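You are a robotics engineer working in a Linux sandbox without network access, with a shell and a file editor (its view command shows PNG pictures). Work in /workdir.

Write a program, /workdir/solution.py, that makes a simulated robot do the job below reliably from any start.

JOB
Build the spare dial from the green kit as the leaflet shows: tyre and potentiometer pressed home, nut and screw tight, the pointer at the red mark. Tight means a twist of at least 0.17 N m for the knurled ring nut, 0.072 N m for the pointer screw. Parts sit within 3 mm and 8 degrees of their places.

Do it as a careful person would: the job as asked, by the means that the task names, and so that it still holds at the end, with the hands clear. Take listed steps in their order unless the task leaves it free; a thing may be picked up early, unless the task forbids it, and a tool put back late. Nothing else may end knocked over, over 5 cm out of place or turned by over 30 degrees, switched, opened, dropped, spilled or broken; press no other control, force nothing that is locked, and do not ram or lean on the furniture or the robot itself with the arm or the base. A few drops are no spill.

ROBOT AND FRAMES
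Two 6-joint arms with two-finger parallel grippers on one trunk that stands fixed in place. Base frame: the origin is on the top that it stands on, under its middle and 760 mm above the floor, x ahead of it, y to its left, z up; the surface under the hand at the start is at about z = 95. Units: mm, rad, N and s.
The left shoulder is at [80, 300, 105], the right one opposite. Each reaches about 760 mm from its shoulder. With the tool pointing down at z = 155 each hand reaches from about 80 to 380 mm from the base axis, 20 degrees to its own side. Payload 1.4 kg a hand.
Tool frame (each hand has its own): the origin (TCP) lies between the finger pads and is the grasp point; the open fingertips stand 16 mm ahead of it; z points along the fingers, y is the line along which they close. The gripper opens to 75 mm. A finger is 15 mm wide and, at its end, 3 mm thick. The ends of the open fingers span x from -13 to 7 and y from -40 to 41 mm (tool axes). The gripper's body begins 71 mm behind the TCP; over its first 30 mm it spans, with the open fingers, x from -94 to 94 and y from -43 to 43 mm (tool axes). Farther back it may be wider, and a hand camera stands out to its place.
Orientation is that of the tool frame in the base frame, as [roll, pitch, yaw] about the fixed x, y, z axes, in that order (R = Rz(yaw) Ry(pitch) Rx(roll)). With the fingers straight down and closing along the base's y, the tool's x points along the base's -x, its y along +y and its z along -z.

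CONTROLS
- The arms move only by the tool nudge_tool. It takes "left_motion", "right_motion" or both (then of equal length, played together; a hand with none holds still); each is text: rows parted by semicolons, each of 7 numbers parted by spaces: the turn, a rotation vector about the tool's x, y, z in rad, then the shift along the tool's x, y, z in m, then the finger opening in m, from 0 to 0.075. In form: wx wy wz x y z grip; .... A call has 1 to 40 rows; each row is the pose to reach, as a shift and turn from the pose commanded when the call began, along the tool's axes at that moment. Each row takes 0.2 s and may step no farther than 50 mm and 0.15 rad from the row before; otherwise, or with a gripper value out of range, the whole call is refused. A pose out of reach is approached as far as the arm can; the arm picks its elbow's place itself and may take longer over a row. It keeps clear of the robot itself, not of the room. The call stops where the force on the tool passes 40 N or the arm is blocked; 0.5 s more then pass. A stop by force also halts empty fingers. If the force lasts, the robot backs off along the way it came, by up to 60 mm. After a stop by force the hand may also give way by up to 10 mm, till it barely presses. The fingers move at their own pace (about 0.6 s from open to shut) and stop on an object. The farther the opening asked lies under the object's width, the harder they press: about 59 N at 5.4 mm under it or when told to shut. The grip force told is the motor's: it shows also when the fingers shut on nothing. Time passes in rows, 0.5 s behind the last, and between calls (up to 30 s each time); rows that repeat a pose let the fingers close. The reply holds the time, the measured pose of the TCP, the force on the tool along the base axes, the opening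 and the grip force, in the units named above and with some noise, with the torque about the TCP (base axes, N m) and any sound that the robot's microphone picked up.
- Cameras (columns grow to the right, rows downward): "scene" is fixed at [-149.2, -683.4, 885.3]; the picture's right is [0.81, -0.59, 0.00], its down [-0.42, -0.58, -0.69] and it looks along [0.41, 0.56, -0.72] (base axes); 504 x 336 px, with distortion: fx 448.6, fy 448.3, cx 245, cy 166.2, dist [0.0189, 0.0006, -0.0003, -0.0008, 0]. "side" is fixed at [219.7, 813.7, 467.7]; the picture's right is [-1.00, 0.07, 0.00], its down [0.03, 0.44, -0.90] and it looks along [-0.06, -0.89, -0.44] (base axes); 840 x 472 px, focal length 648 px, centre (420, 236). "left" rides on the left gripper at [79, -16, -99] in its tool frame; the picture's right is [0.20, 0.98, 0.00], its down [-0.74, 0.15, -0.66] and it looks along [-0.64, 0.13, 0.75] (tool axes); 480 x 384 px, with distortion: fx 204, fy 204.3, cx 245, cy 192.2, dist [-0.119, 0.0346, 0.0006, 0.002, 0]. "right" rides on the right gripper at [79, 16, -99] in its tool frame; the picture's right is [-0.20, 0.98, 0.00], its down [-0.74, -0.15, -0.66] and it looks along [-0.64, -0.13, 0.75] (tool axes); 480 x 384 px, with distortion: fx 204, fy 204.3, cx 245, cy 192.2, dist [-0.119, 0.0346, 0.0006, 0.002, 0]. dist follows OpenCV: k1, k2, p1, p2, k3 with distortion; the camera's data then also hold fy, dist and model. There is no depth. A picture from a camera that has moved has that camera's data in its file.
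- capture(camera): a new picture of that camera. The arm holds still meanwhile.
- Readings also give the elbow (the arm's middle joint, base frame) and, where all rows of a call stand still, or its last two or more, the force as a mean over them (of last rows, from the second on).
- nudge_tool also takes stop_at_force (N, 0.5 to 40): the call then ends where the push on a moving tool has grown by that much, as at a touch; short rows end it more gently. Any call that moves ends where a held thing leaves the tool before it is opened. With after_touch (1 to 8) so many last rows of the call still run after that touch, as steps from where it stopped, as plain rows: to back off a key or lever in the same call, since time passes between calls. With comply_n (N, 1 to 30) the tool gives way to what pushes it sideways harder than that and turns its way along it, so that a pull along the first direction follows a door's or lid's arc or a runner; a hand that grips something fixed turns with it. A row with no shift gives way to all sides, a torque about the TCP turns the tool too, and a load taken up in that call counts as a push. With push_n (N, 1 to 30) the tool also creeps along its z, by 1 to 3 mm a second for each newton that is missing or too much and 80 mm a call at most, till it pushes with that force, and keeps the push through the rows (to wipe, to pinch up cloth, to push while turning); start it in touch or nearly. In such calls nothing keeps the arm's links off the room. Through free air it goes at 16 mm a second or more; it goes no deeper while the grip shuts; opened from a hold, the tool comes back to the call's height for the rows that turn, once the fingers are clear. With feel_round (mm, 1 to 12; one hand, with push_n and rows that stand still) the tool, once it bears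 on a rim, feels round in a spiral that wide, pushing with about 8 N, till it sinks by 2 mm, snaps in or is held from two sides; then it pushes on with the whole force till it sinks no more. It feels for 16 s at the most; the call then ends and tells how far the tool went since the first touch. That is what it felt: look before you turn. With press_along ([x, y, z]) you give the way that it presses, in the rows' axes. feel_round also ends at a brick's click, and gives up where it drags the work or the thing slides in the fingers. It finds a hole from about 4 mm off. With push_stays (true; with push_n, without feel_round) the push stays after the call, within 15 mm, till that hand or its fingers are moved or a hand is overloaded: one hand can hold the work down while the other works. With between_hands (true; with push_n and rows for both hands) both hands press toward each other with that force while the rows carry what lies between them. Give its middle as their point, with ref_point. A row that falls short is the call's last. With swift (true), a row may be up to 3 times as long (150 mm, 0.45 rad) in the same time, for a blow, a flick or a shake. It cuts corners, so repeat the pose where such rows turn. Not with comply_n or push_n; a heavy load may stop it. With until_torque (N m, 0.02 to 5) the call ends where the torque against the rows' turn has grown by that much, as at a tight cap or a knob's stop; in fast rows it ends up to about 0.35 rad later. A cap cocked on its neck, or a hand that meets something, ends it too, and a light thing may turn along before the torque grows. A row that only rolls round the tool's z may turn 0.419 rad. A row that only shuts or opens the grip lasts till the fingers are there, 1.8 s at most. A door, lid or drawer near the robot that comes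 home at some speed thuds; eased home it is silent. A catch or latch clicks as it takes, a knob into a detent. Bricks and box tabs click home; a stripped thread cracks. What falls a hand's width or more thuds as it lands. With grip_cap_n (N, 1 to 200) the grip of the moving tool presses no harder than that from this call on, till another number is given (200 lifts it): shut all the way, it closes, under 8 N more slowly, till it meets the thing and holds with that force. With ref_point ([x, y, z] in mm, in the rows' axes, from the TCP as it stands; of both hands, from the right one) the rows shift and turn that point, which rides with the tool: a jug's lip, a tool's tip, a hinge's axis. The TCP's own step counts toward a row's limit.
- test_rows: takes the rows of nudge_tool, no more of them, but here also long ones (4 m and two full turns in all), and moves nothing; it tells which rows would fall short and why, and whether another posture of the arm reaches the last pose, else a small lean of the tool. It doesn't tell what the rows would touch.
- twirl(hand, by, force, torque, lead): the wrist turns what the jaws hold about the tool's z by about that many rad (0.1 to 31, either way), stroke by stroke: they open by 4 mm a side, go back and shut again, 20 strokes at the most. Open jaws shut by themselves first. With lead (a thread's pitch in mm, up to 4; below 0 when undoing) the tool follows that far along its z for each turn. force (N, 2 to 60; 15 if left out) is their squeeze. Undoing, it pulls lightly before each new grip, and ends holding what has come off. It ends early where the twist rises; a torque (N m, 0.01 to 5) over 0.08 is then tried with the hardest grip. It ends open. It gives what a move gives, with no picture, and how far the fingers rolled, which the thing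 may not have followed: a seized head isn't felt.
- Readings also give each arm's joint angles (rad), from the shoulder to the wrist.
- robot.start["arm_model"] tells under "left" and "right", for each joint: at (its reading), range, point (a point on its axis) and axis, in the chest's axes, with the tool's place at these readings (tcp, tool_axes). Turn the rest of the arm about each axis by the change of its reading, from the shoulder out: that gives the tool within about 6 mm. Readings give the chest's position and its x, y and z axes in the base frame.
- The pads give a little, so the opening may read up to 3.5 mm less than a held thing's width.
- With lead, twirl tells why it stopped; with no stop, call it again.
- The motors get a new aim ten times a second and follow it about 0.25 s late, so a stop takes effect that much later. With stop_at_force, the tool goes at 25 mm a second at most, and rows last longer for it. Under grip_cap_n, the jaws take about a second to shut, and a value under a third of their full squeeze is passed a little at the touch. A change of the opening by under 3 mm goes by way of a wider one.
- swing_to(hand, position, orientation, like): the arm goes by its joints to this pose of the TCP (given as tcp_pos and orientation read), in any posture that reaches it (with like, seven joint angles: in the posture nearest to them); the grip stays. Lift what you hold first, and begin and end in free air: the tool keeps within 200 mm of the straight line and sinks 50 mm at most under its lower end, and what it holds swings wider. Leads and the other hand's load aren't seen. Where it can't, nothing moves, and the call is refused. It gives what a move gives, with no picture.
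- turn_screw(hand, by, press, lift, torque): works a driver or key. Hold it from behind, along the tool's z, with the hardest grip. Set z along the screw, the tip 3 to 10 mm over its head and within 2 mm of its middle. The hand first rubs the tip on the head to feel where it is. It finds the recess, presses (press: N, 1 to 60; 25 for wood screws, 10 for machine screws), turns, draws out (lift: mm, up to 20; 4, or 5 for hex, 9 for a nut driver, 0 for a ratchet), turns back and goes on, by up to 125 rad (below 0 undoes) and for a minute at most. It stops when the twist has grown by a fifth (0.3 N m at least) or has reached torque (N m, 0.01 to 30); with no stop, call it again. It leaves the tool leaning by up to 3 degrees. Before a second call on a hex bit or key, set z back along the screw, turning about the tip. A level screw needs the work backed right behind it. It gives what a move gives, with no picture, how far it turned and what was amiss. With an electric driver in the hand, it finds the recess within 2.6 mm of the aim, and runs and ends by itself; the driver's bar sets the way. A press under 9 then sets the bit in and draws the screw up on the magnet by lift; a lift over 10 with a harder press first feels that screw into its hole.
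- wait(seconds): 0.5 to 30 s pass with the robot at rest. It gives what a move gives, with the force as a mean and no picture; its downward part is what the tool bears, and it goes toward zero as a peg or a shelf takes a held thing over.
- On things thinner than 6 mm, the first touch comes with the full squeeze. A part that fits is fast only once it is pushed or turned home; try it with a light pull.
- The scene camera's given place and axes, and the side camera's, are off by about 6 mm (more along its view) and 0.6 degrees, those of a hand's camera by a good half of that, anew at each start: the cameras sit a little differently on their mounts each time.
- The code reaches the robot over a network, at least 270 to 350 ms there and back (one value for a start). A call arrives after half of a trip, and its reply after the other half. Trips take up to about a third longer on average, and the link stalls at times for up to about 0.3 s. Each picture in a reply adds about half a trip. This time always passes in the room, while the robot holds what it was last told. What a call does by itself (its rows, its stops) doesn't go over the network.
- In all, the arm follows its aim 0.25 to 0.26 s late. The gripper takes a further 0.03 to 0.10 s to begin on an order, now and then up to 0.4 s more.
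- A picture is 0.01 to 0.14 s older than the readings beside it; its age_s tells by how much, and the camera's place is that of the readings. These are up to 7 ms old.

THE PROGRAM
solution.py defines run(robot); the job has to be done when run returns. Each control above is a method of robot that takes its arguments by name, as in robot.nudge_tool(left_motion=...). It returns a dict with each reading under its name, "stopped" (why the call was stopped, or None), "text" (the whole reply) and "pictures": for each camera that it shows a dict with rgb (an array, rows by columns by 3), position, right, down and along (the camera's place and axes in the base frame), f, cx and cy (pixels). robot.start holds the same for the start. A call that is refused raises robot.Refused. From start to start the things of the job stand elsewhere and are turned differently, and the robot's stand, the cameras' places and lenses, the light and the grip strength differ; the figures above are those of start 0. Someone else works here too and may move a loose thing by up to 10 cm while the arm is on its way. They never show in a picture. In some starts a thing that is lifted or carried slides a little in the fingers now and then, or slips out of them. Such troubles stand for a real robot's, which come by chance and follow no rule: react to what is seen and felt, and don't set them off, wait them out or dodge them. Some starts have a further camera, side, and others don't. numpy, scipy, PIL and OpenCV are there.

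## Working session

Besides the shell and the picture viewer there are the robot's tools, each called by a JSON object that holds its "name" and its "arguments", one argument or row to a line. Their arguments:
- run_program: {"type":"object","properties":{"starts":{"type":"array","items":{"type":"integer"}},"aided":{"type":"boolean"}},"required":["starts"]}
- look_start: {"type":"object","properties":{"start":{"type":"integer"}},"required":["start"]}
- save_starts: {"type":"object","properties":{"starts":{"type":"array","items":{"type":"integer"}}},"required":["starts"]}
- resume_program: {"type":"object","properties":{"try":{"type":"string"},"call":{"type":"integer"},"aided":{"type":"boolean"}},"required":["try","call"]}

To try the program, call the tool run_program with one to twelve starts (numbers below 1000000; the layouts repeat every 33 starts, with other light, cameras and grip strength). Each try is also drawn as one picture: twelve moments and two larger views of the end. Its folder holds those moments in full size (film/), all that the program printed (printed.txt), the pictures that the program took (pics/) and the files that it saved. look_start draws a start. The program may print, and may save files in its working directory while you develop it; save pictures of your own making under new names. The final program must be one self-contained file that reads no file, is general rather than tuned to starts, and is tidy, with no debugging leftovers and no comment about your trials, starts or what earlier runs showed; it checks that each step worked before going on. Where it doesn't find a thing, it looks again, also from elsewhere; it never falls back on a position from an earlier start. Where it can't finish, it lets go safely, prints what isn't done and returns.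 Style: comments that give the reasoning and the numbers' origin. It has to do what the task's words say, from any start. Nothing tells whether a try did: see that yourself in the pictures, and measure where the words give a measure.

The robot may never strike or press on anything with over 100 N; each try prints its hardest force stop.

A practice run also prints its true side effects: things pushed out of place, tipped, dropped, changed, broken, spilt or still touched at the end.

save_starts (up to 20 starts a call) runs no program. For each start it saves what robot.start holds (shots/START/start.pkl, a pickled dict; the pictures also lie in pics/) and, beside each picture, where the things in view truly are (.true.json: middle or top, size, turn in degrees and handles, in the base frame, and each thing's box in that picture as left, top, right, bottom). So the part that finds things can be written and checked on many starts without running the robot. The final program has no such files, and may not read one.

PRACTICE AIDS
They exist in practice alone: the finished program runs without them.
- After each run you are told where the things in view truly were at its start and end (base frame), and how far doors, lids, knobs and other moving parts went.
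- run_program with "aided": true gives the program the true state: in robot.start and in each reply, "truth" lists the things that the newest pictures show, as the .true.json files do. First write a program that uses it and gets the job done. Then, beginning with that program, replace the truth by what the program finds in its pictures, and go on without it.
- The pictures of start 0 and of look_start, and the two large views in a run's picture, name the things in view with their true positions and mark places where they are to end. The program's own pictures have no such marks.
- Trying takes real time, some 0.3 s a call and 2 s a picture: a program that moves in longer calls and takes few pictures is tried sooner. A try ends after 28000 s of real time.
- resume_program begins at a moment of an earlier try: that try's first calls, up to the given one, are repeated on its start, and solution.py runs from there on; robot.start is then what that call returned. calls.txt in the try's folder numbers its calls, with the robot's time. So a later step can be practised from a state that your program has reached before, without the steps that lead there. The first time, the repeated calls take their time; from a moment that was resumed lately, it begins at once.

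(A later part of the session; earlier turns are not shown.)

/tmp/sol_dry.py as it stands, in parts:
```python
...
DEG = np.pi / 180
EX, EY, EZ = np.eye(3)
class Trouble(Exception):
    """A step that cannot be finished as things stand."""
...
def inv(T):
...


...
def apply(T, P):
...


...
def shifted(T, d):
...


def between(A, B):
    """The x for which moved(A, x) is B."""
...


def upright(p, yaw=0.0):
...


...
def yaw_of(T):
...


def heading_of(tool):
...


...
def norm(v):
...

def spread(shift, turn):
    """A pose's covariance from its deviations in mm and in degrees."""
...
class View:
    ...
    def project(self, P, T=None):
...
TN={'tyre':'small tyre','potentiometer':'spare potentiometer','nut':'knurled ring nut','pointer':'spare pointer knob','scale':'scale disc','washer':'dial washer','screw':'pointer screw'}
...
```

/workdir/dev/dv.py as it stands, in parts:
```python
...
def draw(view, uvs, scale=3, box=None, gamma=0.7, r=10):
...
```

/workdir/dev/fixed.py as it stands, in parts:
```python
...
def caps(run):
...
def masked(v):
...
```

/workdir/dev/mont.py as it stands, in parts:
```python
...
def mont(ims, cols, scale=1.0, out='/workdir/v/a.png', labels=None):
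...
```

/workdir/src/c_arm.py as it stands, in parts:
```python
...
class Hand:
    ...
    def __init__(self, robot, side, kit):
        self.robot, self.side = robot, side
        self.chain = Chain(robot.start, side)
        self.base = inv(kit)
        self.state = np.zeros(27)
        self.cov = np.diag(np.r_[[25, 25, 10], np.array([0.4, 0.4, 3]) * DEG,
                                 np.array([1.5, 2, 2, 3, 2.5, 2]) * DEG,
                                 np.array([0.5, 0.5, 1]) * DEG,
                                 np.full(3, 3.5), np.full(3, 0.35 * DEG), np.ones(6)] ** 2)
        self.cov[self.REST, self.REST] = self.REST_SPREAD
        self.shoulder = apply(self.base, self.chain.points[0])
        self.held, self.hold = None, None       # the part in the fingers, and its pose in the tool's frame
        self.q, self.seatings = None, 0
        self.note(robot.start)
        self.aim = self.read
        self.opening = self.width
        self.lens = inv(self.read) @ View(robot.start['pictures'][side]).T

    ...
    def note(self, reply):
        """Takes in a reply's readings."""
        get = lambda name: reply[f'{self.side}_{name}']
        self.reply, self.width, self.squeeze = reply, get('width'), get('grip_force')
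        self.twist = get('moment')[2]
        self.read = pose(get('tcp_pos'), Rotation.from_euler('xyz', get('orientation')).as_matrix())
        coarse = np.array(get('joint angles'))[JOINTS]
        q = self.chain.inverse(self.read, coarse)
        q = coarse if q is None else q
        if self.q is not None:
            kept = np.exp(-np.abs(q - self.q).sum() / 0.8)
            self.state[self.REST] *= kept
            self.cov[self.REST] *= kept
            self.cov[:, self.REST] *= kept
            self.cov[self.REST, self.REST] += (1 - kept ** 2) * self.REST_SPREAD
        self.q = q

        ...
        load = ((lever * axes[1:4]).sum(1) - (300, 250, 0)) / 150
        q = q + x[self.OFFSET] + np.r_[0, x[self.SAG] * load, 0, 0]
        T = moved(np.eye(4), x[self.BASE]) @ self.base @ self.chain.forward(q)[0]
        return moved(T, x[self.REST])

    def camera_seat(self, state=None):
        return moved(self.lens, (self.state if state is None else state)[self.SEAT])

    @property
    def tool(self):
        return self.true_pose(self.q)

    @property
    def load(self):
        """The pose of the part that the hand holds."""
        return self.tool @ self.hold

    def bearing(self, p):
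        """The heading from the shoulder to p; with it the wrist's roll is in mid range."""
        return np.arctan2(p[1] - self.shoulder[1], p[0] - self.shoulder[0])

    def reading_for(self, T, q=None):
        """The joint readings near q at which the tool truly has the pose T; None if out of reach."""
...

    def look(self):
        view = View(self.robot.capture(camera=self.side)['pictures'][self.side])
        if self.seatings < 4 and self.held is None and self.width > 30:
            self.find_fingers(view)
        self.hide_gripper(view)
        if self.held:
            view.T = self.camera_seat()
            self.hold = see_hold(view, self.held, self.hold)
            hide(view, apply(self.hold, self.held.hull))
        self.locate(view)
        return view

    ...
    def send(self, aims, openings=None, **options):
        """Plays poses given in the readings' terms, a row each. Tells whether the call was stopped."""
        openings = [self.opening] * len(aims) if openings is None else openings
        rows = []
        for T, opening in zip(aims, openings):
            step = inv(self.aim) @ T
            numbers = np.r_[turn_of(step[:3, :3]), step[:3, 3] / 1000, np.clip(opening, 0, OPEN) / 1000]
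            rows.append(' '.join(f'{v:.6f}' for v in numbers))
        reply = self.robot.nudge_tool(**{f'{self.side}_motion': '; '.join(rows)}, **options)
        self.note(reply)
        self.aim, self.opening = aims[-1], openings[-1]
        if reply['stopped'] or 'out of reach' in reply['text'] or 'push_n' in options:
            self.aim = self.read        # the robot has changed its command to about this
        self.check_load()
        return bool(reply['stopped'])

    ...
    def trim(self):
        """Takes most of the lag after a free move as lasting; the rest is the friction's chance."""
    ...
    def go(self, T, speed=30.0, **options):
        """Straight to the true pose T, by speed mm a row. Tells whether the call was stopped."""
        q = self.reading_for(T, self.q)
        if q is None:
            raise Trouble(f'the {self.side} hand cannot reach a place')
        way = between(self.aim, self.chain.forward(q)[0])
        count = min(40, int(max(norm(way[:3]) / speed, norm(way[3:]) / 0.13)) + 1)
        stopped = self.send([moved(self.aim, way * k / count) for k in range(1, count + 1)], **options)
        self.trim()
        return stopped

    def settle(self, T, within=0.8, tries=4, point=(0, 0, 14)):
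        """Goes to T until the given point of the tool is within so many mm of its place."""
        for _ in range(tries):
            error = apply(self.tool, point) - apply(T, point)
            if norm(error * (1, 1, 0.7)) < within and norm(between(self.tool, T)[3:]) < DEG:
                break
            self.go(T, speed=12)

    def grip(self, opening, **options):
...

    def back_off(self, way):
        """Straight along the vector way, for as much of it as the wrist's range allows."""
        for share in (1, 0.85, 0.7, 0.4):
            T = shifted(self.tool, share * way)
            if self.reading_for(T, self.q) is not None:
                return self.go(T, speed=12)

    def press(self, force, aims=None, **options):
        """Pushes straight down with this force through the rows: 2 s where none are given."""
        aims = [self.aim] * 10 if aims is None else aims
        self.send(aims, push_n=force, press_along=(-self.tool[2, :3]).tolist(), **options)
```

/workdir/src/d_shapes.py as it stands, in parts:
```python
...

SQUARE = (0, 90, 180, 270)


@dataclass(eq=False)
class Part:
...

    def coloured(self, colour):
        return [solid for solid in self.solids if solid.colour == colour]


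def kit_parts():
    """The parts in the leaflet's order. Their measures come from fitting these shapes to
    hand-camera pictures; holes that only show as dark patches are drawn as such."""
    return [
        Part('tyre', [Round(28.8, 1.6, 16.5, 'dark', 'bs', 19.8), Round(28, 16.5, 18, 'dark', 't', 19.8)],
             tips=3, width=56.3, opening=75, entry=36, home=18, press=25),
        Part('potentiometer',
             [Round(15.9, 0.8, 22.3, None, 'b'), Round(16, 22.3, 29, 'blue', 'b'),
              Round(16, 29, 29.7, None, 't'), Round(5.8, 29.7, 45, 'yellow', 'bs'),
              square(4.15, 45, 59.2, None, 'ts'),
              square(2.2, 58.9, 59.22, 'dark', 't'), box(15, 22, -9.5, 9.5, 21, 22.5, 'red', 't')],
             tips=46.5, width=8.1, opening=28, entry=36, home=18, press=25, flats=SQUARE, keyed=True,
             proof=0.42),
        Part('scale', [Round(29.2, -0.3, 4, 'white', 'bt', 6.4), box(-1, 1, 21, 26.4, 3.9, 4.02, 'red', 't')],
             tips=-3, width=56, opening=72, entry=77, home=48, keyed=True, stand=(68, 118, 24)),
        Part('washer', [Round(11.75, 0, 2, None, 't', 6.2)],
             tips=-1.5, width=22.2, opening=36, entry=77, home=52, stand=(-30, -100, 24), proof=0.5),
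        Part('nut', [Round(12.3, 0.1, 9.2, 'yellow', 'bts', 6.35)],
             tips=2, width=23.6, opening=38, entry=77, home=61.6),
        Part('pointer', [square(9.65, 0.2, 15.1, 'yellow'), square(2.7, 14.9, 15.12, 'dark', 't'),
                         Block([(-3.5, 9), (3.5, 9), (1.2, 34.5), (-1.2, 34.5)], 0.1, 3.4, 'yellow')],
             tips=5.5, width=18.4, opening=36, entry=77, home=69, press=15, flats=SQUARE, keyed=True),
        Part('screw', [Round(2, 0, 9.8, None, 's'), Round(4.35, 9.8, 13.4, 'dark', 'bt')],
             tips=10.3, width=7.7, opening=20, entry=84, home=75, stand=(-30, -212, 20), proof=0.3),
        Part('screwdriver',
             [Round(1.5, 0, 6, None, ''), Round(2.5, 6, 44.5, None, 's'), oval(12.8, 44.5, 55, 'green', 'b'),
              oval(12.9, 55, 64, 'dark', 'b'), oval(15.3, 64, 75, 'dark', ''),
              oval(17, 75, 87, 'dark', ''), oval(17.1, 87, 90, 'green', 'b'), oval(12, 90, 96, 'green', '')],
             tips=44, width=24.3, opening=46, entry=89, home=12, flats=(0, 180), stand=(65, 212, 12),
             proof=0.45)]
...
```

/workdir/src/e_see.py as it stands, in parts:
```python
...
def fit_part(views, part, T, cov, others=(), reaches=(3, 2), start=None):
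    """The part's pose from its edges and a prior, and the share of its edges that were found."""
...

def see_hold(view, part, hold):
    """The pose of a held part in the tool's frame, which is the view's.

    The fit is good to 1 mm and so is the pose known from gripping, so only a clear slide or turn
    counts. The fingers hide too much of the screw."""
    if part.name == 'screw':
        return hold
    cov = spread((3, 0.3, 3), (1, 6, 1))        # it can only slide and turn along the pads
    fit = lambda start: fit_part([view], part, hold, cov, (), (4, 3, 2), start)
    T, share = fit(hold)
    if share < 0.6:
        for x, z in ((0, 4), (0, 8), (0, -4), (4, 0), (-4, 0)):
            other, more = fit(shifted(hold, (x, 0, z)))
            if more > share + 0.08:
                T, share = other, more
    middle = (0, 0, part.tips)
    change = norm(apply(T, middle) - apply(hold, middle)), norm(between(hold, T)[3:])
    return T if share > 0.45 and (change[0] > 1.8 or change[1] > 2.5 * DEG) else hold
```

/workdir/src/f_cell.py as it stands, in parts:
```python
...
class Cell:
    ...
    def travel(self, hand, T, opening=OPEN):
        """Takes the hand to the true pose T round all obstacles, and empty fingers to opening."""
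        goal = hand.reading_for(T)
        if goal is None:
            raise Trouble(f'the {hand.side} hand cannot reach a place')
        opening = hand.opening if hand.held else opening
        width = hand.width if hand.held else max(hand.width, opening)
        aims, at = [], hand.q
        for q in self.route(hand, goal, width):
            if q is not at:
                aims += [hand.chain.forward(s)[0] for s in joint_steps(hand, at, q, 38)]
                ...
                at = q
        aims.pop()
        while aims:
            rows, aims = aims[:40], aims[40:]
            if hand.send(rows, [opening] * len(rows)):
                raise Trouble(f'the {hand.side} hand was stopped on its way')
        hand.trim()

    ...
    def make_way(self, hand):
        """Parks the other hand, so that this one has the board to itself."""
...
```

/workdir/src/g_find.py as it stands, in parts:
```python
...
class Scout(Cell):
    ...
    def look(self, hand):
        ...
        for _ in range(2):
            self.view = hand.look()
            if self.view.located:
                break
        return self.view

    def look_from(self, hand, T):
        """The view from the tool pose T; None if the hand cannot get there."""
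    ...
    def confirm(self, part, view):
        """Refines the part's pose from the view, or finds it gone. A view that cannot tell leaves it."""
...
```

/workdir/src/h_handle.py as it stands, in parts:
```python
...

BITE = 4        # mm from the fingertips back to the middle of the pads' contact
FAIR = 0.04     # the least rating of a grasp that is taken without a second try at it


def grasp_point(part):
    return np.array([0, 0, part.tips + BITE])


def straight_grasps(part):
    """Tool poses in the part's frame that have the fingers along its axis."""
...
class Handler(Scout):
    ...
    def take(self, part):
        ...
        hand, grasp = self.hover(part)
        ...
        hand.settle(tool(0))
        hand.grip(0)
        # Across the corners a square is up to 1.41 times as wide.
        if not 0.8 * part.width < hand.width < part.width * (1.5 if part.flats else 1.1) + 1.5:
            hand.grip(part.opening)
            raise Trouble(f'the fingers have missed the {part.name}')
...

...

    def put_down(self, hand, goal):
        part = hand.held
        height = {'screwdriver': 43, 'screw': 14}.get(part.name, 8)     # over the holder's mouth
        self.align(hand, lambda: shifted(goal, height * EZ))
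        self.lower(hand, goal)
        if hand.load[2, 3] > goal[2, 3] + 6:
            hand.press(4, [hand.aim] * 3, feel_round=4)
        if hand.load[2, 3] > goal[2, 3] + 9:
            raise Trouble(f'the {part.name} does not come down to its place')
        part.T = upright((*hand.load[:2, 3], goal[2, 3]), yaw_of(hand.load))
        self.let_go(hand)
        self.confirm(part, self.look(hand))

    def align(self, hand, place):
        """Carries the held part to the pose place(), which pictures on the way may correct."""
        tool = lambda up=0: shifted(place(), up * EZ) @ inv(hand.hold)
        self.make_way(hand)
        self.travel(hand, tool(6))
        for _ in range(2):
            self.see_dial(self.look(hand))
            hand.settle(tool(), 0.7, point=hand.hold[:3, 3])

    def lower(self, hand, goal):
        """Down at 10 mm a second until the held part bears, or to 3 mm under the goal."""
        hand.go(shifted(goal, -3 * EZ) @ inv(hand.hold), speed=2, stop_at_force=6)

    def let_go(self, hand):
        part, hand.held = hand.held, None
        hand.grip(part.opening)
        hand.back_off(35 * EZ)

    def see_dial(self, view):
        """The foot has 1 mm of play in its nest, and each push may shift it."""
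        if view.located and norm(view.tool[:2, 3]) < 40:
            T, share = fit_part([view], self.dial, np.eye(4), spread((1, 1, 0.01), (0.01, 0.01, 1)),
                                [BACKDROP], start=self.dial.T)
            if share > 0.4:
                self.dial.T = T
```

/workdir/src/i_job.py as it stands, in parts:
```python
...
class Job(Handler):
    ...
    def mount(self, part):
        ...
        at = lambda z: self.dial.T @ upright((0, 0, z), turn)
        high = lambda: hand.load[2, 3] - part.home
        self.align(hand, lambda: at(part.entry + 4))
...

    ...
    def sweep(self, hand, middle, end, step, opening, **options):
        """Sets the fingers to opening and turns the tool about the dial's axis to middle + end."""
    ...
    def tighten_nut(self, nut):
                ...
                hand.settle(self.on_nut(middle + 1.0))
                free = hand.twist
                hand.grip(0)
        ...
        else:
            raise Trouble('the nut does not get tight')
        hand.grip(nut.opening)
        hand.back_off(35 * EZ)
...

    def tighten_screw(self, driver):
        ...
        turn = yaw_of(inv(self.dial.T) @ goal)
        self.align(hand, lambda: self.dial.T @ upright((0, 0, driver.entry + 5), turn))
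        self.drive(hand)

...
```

```bash
cd /workdir/dev; cat > holds.py <<'E'
__name__='x'; exec(open('lg.py').read())
def tcentre(v,name,ky=50):
    t=v.truth; t=[x for x in (t['things'] if isinstance(t,dict) else t) if x['name']==TN.get(name,'green stubby screwdriver')]
    return (np.array(t[0]['centre'])-[265,ky,0],t[0]) if t else (None,None)
for run in sys.argv[1:]:
    L,V=caps(run); last=None; out=''
    for v in V:
        name=getattr(v,'held',None) if hasattr(v,'held') else (v.tag.split()[0] if v.tag.split()[-1] in('gripped','lifted','over','entry','entry2') else None)
        if name is None: last=None; continue
        c,t=tcentre(v,name)
        if c is None: continue
        p=apply(inv(v.tool),c)
        if name!=last: out+=f'\n {name[:6]} {v.i}: '; p0=p; last=name
        else: out+=' (%.1f %.1f %.1f t%d)'%(*(p-p0),t['tilt'])
    print(run,out[:1500])
E
python3 holds.py 007_start3 007_start14 007_start16 007_start31 010_start0 010_start14 010_start8 010_start27
```

```text
007_start3 
 tyre 24:  (-0.2 -0.8 -0.2 t0) (0.1 0.3 -0.2 t1) (-0.6 0.5 0.2 t0) (0.1 0.9 0.1 t0)
 potent 48:  (0.1 -0.1 -0.2 t1) (-0.5 0.0 -0.6 t1) (-0.5 -0.6 -0.3 t1) (-0.2 -0.2 -0.5 t0)
 scale 78:  (0.4 0.6 0.6 t1) (-0.2 0.5 -0.0 t1) (0.3 0.8 0.1 t1) (0.1 0.7 -0.1 t2)
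 washer 114:  (-0.1 -0.0 -0.3 t7) (-1.0 -0.0 1.0 t7) (-1.0 -0.5 0.9 t7) (-0.8 -0.6 0.2 t6)
 nut 144:  (0.1 0.3 0.2 t1) (-0.0 -0.4 0.2 t0) (-1.0 -0.1 0.2 t0) (-1.1 -0.1 0.2 t0)
 pointe 174:  (-0.1 -0.3 0.5 t0) (0.3 -1.0 0.2 t1) (0.5 -1.3 0.2 t1) (0.0 -1.0 -0.1 t1)
 screw 201:  (-0.3 0.4 0.5 t1) (-0.1 -0.1 0.6 t2) (-0.0 0.1 0.6 t2) (-0.0 0.3 0.5 t1)
 screwd 226:  (-0.6 -0.4 -0.1 t83) (-0.2 0.8 0.5 t83) (-0.5 -0.1 0.3 t83) (-0.6 0.2 0.2 t83)
007_start14 
 tyre 21:  (-0.2 0.3 -0.1 t0) (-0.1 0.8 0.2 t0) (0.1 0.9 0.1 t0) (0.3 0.4 0.6 t0)
 potent 48:  (-0.4 0.2 0.2 t0) (0.2 0.4 4.2 t1) (-0.6 0.7 4.1 t1) (-0.6 0.7 4.0 t1)
 scale 78:  (-0.1 -0.2 0.7 t1) (0.8 -0.3 1.5 t1) (0.5 0.2 1.0 t1) (0.3 -0.3 1.3 t1)
 washer 106:  (0.2 0.7 -0.3 t5) (-0.3 -0.4 0.6 t4) (-0.1 0.7 0.4 t4) (0.1 0.4 1.0 t5)
 nut 136:  (0.2 0.3 1.0 t1) (-1.1 0.6 1.2 t0) (-0.4 0.3 1.0 t0) (-0.8 -0.1 1.7 t0)
 pointe 169:  (0.2 -0.6 0.8 t0) (-0.0 -1.3 1.4 t0) (-0.7 -1.0 1.0 t0) (-0.1 -1.0 1.3 t0)
 screw 193:  (-0.5 0.4 -0.1 t3) (-0.2 0.0 0.9 t3) (-0.6 1.0 1.3 t3) (-0.2 0.4 1.0 t3)
 screwd 224:  (-0.3 -0.5 -0.6 t83) (-1.1 0.6 -0.2 t83) (-1.6 1.0 -0.6 t83) (-1.2 0.8 -0.4 t83)
007_start16 
 tyre 21:  (-0.4 0.3 -0.1 t1) (0.5 0.8 0.5 t0) (-0.1 1.1 -0.1 t0) (0.3 0.7 0.7 t0)
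 potent 52:  (-0.4 0.0 0.4 t0) (-0.1 0.3 0.7 t1) (0.0 0.5 0.8 t1) (0.1 0.9 1.0 t1)
 scale 78:  (-0.5 0.0 -0.5 t2) (-0.8 0.4 -0.1 t2) (-0.0 0.2 -0.8 t2) (-0.5 -0.2 -0.4 t1)
 washer 112:  (0.6 -0.1 0.7 t2) (-0.3 -0.9 1.5 t2) (-0.0 0.2 1.4 t2) (-0.7 -0.9 1.8 t2)
 nut 145:  (0.1 -0.3 0.1 t0) (-0.6 -0.3 1.1 t2) (-0.6 -0.3 1.4 t1) (-0.6 -0.3 1.4 t1)
 pointe 177:  (0.5 -0.0 0.7 t2) (1.0 0.0 -0.2 t1) (1.3 0.3 -0.6 t1) (1.9 -0.4 -0.7 t1)
 screw 206:  (0.6 0.5 -0.4 t1) (-0.3 0.1 -0.1 t1) (0.1 -0.1 0.5 t0) (-0.1 -0.1 0.7 t0)
 screwd 232:  (-1.2 -0.1 -0.4 t83) (-1.3 0.5 -0.2 t83) (-0.6 -0.2 0.7 t83) (-0.8 0.4 -0.1 t83)
007_start31 
 tyre 20:  (0.5 -0.3 0.0 t0) (0.1 0.2 -0.3 t0) (-0.2 0.3 -0.0 t0) (0.3 0.1 0.3 t1)
 potent 51:  (-0.3 -1.4 0.9 t0) (-1.0 0.6 -0.1 t1) (-1.1 0.6 0.3 t1) (-1.1 0.7 0.3 t1)
 scale 72:  (0.0 -0.6 -0.3 t1) (0.7 -0.0 0.6 t0) (0.6 -0.1 0.6 t1) (1.0 0.3 0.9 t1)
 washer 99:  (-0.1 0.3 0.3 t6) (-0.7 -0.3 0.9 t5) (0.2 -0.5 0.6 t5) (-0.4 -0.5 0.3 t6)
 nut 123:  (-0.7 0.1 -0.1 t1) (-0.9 -0.9 0.8 t0) (-0.1 -0.6 0.6 t0) (-0.0 -0.5 0.6 t0)
010_start0 
 tyre 25:  (0.1 1.5 0.4 t0) (-0.2 1.5 1.0 t2)
 potent 52:  (0.2 0.6 0.5 t1) (-0.0 0.1 0.7 t1)
 scale 76:  (-0.8 0.6 -0.9 t1) (-0.8 0.3 -1.0 t1)
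 washer 96:  (0.2 0.1 0.4 t0) (-0.2 0.3 0.7 t0) (-0.0 0.2 -0.1 t0) (0.1 -0.1 0.3 t0) (0.0 0.7 0.2 t0) (-0.6 0.3 -0.2 t0)
 nut 137:  (0.2 0.8 0.6 t0) (0.3 0.5 1.0 t0)
010_start14 
 tyre 26:  (-0.2 -0.2 -0.0 t1) (-0.7 -0.2 -0.2 t1)
 potent 55:  (-0.1 0.4 1.5 t1) (-0.1 0.6 1.5 t1)
 scale 85:  (-0.3 0.1 -0.8 t0) (-0.3 0.1 -0.6 t0)
 washer 112:  (-0.8 -0.5 0.4 t13) (-0.5 -0.4 0.0 t13) (-0.7 0.4 -0.2 t17) (-0.5 -0.5 -0.6 t17) (-0.4 -0.3 -0.5 t20) (-0.2 0.3 -0.2 t21) (-0.4 -0.4 -0.4 t21) (-0.1 -0.0 -0.1 t22) (-0.5 0.7 -0.0 t24) (-0.5 0.6 -0.0 t24)
010_start8 
 tyre 26:  (-0.2 0.5 0.9 t1) (0.1 0.2 1.3 t1) (0.1 0.5 1.5 t1) (-0.7 0.7 1.7 t1)
 potent 63:  (-0.2 0.9 0.2 t1) (0.1 0.6 -0.1 t0)
 scale 93:  (-0.7 0.3 -1.2 t1) (-0.6 -0.7 -1.1 t1)
 washer 117:  (0.9 0.1 0.5 t9) (0.6 -0.7 0.9 t8) (0.5 -0.3 0.5 t10) (-0.1 -0.7 -0.1 t9) (0.5 0.1 -0.0 t9) (0.2 -0.7 -0.1 t9) (0.4 -0.9 0.5 t9) (0.7 -0.1 -0.1 t9) (0.2 -0.3 -0.2 t9) (0.1 0.1 0.6 t9) (0.2 -0.1 0.5 t9) (-0.1 -0.4 0.7 t9)
010_start27 
 tyre 57:  (0.7 0.8 0.6 t0) (-0.3 0.5 0.7 t0)
```

```bash
cd /workdir/dev; cat > t.py <<'E'
__name__='x'; exec(open('lg.py').read())
ims=[]
for run in ('010_start0','010_start14','010_start8'):
    L,V=caps(run)
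    vs=[v for v in V if v.tag.startswith('check_seat')][1:3]
    for v in vs:
        c=v.project(np.array([0,0,62.])); ims.append(draw(v,[],7,(*(c-30),*(c+30)),gamma=.6)); print(v.i,v.tag,heading_of(v.tool)/DEG)
mont(ims,3)
E
python3 t.py
```

```text
63 check_seat press the potentiometer home -0.27272304260883035
85 check_seat put the scale on -15.48450511747315
69 check_seat press the potentiometer home -90.50891662978975
97 check_seat put the scale on -0.20401358490380248
79 check_seat press the potentiometer home -90.03312651303061
102 check_seat put the scale on 0.20256333409435706
```

View /workdir/v/a.png

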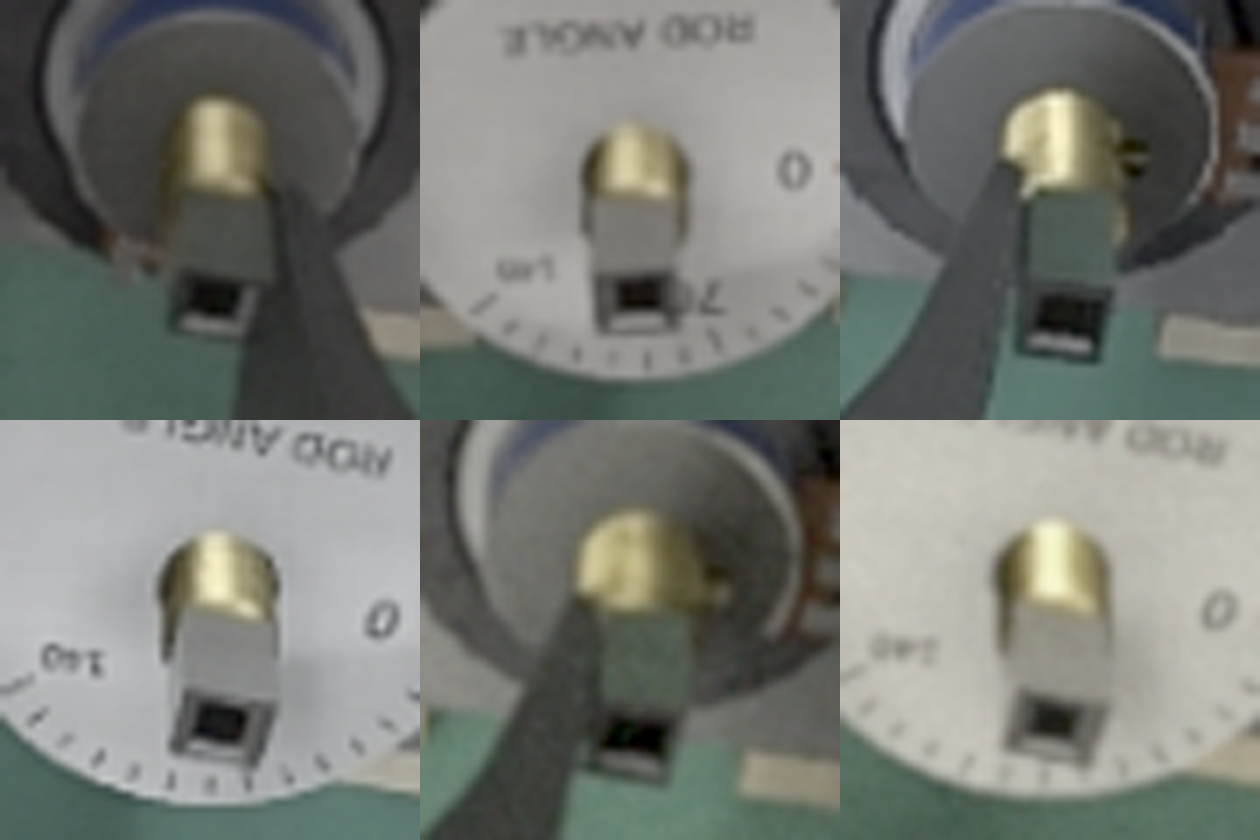

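```bash
cd /workdir; python3 - <<'E'
s=open('src/c_arm.py').read()
s=s.replace(""" or 'out of reach' in reply['text'] or 'push_n' in options:""",""" or 'out of reach' in reply['text']:""")
a=s.index("    def back_off(self")
s=s[:a]+'''    def back_off(self, way):
        """Straight along the vector way, for as much of it as the wrist's range allows."""
        for share in (1, 0.85, 0.7, 0.4):
            T = shifted(self.tool, share * way)
            if self.reading_for(T, self.q) is not None:
                self.settle(T, 3)
                break
        if (self.tool[:3, 3] - T[:3, 3]) @ way < -8 * norm(way):
            raise Trouble(f'the {self.side} hand does not come free')

    def circle(self):
        """From a touch, slides the load round in a widening spiral so that it can drop into a hole.

        The arm gives 1 mm for 0.7 N. Pressed on by just 2 N the load follows about 2.5 mm behind
        the aim, so this covers 2 mm round, in turns as far apart as the parts have play."""
        down = self.read[:3, :3] @ -self.tool[2, :3]
        a, b = np.linalg.svd(down[None])[2][1:]
        turns = np.arange(36) * 2 * np.pi / 9
        radii = np.linspace(1.5, 4.5, len(turns))
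        ways = [r * (np.cos(t) * a + np.sin(t) * b) for r, t in zip(radii, turns)] + [0, 0]
        self.send([shifted(self.aim, way + 3 * down) for way in ways])
'''
s=s.replace('''        self.trim()
        return stopped
''','''        if 'stop_at_force' not in options:      # a lag from touching something is not to last
            self.trim()
        return stopped
''')
s=s.replace("if norm(error * (1, 1, 0.7)) < within and norm(between(self.tool, T)[3:]) < DEG:","if norm(error * (1, 1, 0.7)) < within and norm(between(self.tool, T)[3:]) < max(within, 1) * DEG:")
s=s.replace('''        self.q, self.seatings = None, 0
''','''        self.q, self.seatings, self.heard = None, 0, ''
''')
s=s.replace('''        self.twist = get('moment')[2]
''','''        self.heard += reply.get('heard') or ''
''')
s=s.replace('''    def look(self):''','''    def doubt(self):
        """The board lies loose on the bench, and may have been pushed."""
        self.cov[self.BASE, self.BASE] += spread((12, 12, 1), (0.1, 0.1, 2))

    def look(self):''')
open('src/c_arm.py','w').write(s)

s=open('src/g_find.py').read()
s=s.replace('''        for _ in range(2):
            self.view = hand.look()
            if self.view.located:
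                break
        return self.view
''','''        self.view = hand.look()
        if not self.view.located:
            hand.doubt()
            self.view = hand.look()
        return self.view
''')
open('src/g_find.py','w').write(s)

s=open('src/e_see.py').read()
a=s.index("def see_hold(")
s=s[:a]+'''def see_hold(view, part, hold):
    """The pose of a held part in the tool's frame, which is the view's.

    A part slides down by its weight or pivots between the pads. The fit is good to 1 mm and so is
    the pose known from gripping, so only a clear change counts. Washer and screw show too little."""
    if part.name in ('washer', 'screw'):
        return hold
    middle = apply(hold, part.grasp_point)
    pivot = np.r_[np.cross(EY, hold[:3, 3] - middle), EY]
    cov = spread((0.15, 0.15, 3), 0.2) + np.outer(pivot, pivot) * (4 * DEG) ** 2
    fits = [fit_part([view], part, hold, cov, (), (4, 3, 2), shifted(hold, z * EZ)) for z in (0, 4, 8)]
    T, share = max(fits, key=lambda fit: fit[1] + 0.08 * (fit is fits[0]))
    slide, turn = norm(apply(T, part.grasp_point) - middle), norm(between(hold, T)[3:])
    return T if share > 0.45 and (slide > 2 or turn > 3.5 * DEG) else hold
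'''
open('src/e_see.py','w').write(s)

s=open('src/d_shapes.py').read()
s=s.replace('''    def coloured(self, colour):''','''    @property
    def grasp_point(self):
        return np.array([0, 0, self.tips + BITE])

    def coloured(self, colour):''')
s=s.replace('''SQUARE = (0, 90, 180, 270)
''','''SQUARE = (0, 90, 180, 270)
BITE = 4        # mm from the fingertips back to the middle of the pads' contact
''')
open('src/d_shapes.py','w').write(s)

s=open('src/f_cell.py').read()
s=s.replace('''        while aims:
            rows, aims = aims[:40], aims[40:]
            if hand.send(rows, [opening] * len(rows)):
''','''        # The fingers change late, when nothing that they have let go of is between them any more.
        openings = [hand.opening] * (len(aims) - 4) + [opening] * min(4, len(aims))
        for k in range(0, len(aims), 40):
            if hand.send(aims[k:k + 40], openings[k:k + 40]):
''')
open('src/f_cell.py','w').write(s)

s=open('src/h_handle.py').read()
s=s.replace("BITE = 4        # mm from the fingertips back to the middle of the pads' contact\n","")
s=s.replace('''def grasp_point(part):
    return np.array([0, 0, part.tips + BITE])


''','').replace("grasp_point(part)","part.grasp_point")
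a=s.index("    def put_down(self"); b=s.index("    def let_go(self")
s=s[:a]+'''    def put_down(self, hand, goal):
        part = hand.held
        at = lambda z: shifted(goal, (z - goal[2, 3]) * EZ)
        self.align(hand, at, goal[2, 3] + {'screwdriver': 43, 'screw': 14}.get(part.name, 8))
        self.feed(hand, at, goal[2, 3], 7)
        part.T = upright((*hand.load[:2, 3], goal[2, 3]), yaw_of(hand.load))
        self.let_go(hand)
        self.confirm(part, self.look(hand))

    def align(self, hand, at, height):
        """Carries the held part to the pose at(height), which pictures on the way may correct."""
        self.make_way(hand)
        self.travel(hand, at(height + 6) @ inv(hand.hold))
        for within in (1.0, 0.5):
            self.aim_load(hand, at, height, within)

    def aim_load(self, hand, at, height, within):
        self.see_dial(self.look(hand))
        hand.settle(at(height) @ inv(hand.hold), within, point=hand.hold[:3, 3])

    def lower(self, hand, T, force):
        """The load toward the pose T at 10 mm a second, until it bears with this force."""
        hand.go(T @ inv(hand.hold), speed=2, stop_at_force=force)

    def feed(self, hand, at, bottom, within):
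        """Lowers the held part along at(z) until it bears within so many mm of the height bottom.

        The parts have 0.5 mm of play and the arm lands to 1 mm, so one often bears on a rim. Then it
        feels round there and aims anew by turns; the force grows, in case friction stopped it."""
        for attempt in range(8):
            self.lower(hand, at(bottom - 14), 4 + attempt / 2)
            height = hand.load[2, 3]
            # What keeps bearing a little high has rather slid in the fingers.
            if height < bottom + within or attempt > 2 and height < bottom + 7:
                return
            if attempt % 2 == 0:
                hand.circle()
            else:
                hand.go(at(height + 5) @ inv(hand.hold), speed=3)
                self.aim_load(hand, at, height + 3, 0.4)
        hand.back_off(max(hand.held.entry + 8 - height, 15) * EZ)
        raise Trouble(f'the {hand.held.name} does not go down into its place')

'''+s[b:]
open('src/h_handle.py','w').write(s)

s=open('src/i_job.py').read()
a=s.index("        high = lambda"); b=s.index("        self.let_go(hand)\n        self.check_seat")
s=s[:a]+'''        self.align(hand, at, part.entry + 3)
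        hand.heard = ''
        # The washer tilts between the pads and binds on the bush, but slides on once it is let go.
        self.feed(hand, at, part.home, {'washer': 9.5, 'screw': 4}.get(part.name, 3))
        if part.press:
            for force in (part.press, 1.6 * part.press):
                hand.go(at(part.home - 55) @ inv(hand.hold), speed=5, stop_at_force=force)
                if 'snap' in hand.heard:
                    break
            else:
                raise Trouble(f'the {part.name} does not snap home')
'''+s[b:]
a=s.index("                free = hand.twist"); b=s.index("        else:\n            raise Trouble('the nut does not get tight')")
s=s[:a]+'''                hand.grip(0)
                if self.sweep(hand, middle, 0, 0.04, 0, until_torque=0.32):
                    break
'''+s[b:]
s=s.replace("self.align(hand, lambda: self.dial.T @ upright((0, 0, driver.entry + 5), turn))","self.align(hand, lambda z: self.dial.T @ upright((0, 0, z), turn), driver.entry + 5)")
open('src/i_job.py','w').write(s)
s=open('src/d_shapes.py').read()
s=s.replace("press=25","press=18").replace("press=15","press=14")
open('src/d_shapes.py','w').write(s)
E
cd dev; cat > t.py <<'E'
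__name__='x'; exec(open('lg.py').read())
P={p.name:p for p in kit_parts()}
for run in ('007_start3','007_start14','007_start16','007_start31','010_start0','010_start14','010_start8','010_start27'):
    L,V=caps(run); out='';last=None
    for v in V:
        name=getattr(v,'held',None) if hasattr(v,'held') else (v.tag.split()[0] if v.tag.split()[-1] in('lifted','over','entry','entry2') else None)
        if name is None or name in('washer','screw') or (name=='screwdriver' and run<'01'): continue
        part=P[name]; masked(v); v.T=v.seat
        if name!=last:
            out+=f' |{name[:3]}'; last=name; hold=v.hold
            if run>'01':
                e=[e for e in L[:v.i] if e.get('fn')=='take' and 'tool' in e][-1]
                hold=hold.copy(); hold[:3,3]-=apply(hold,(0,0,part.tips))-(0,0,16.5)
        middle = apply(hold, part.grasp_point)
        pivot = np.r_[np.cross(EY, hold[:3, 3] - middle), EY]
        cov = spread((0.15, 0.15, 3), 0.2) + np.outer(pivot, pivot) * (4 * DEG) ** 2
        fits = [fit_part([v], part, hold, cov, (), (4, 3, 2), shifted(hold, z * EZ)) for z in (0, 4, 8)]
        T, share = max(fits, key=lambda fit: fit[1] + 0.08 * (fit is fits[0]))
        d=apply(T,part.grasp_point)-middle
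        out+=f' {d[2]:.1f}/{between(hold,T)[4]/DEG:.1f}'+('' if share>.6 else f'({share:.1f})')
    print(run,out)
E
python3 t.py; grep -o "heard[^,]*" -r /workdir/runs/010_start0/calls.txt | head -2; python3 - <<'E'
import pickle
L=pickle.load(open('/workdir/runs/010_start27/log.pkl','rb'))
print(repr(L[73]['r'].get('heard')), [k for k in L[73]['r']])
E
```

```text
007_start3  |tyr 0.1/0.4 0.2/0.2 0.3/-0.0 0.3/-0.1 |pot -0.9/-0.7 -0.7/-1.1 -1.8/1.2 -0.8/-1.0 |sca -1.8/0.1 -1.8/0.2 -1.7/0.2 -1.8/0.3 |nut -0.9/0.4 -0.8/0.9 -0.8/-0.4 -0.8/0.6 |poi -0.1/0.2 -0.1/-0.3 -0.1/-0.5 -0.1/-0.4
007_start14  |tyr 0.4/-0.1 0.4/-0.2 0.4/-0.2 0.4/-0.3 |pot -0.1/-0.7 4.0/-1.4 3.7/-1.3 4.0/-1.6 |sca 0.1/-0.7 0.2/-0.5 0.2/-0.4 0.2/-0.5 |nut -0.6/-0.5 -0.6/-0.0 -0.7/-0.1 -0.6/-0.3 |poi 1.4/0.9 1.4/1.3 1.2/1.6 1.3/0.7
007_start16  |tyr 1.2/-0.4 1.1/-0.3 1.1/-0.5 1.1/-0.5 |pot -1.3/-1.2 -0.4/-1.8 -0.5/-1.5 -2.4/2.8 |sca -0.8/0.2 -0.9/0.1 -0.9/0.2 -0.8/0.1 |nut -0.5/-0.1 -0.6/-0.2 -0.6/0.1 -0.6/0.4 |poi -0.1/0.8 0.0/0.1 -0.0/0.8(0.6) -0.0/1.0(0.6)
007_start31  |tyr 0.3/0.3 0.5/-0.4 0.6/-0.5 0.6/-0.2 |pot -2.4/-1.8 -1.8/-2.1 -2.0/-1.7 -2.1/-1.7 |sca 0.6/-0.6 0.6/-0.4 0.6/-0.4 0.5/-0.7 |nut -1.1/-0.2 -0.9/0.6 -1.0/0.3 -1.1/0.5
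010_start0  |tyr -0.1/1.0 -0.1/0.9 0.0/1.0 |pot 0.3/-0.4 0.3/-0.4 -0.1/0.2 |sca 0.0/-0.1 -0.0/-0.1 0.0/-0.1 |nut -1.9/0.6 -1.9/0.4 -1.7/1.5
010_start14  |tyr 1.5/-1.6 1.1/-1.4 1.2/-1.5 |pot 0.6/-0.9 0.3/-0.6 0.2/-0.4 |sca 0.7/-1.8 0.6/-1.9 0.7/-1.7
010_start8  |tyr 1.5/0.9 1.6/1.3 1.6/1.2 1.7/1.1 1.6/1.1 |pot 0.1/-1.6 -0.5/-1.0 -1.3/1.0 |sca 1.2/-1.7 1.1/-2.0 1.1/-1.7
010_start27  |tyr 1.2/-0.4 1.4/-0.7 1.4/-0.6
'pop, thud, thud' ['stopped', 'text', 'time', 'left_tcp_pos', 'left_orientation', 'left_force', 'left_moment', 'left_width', 'left_grip_force', 'left_joint angles', 'left_elbow', 'right_tcp_pos', 'right_orientation', 'right_force', 'right_moment', 'right_width', 'right_grip_force', 'right_joint angles', 'right_elbow', "left joints allow a turn about the tool's z of", 'chest position', 'chest axes', 'heard', 'truth', 'pictures']
```

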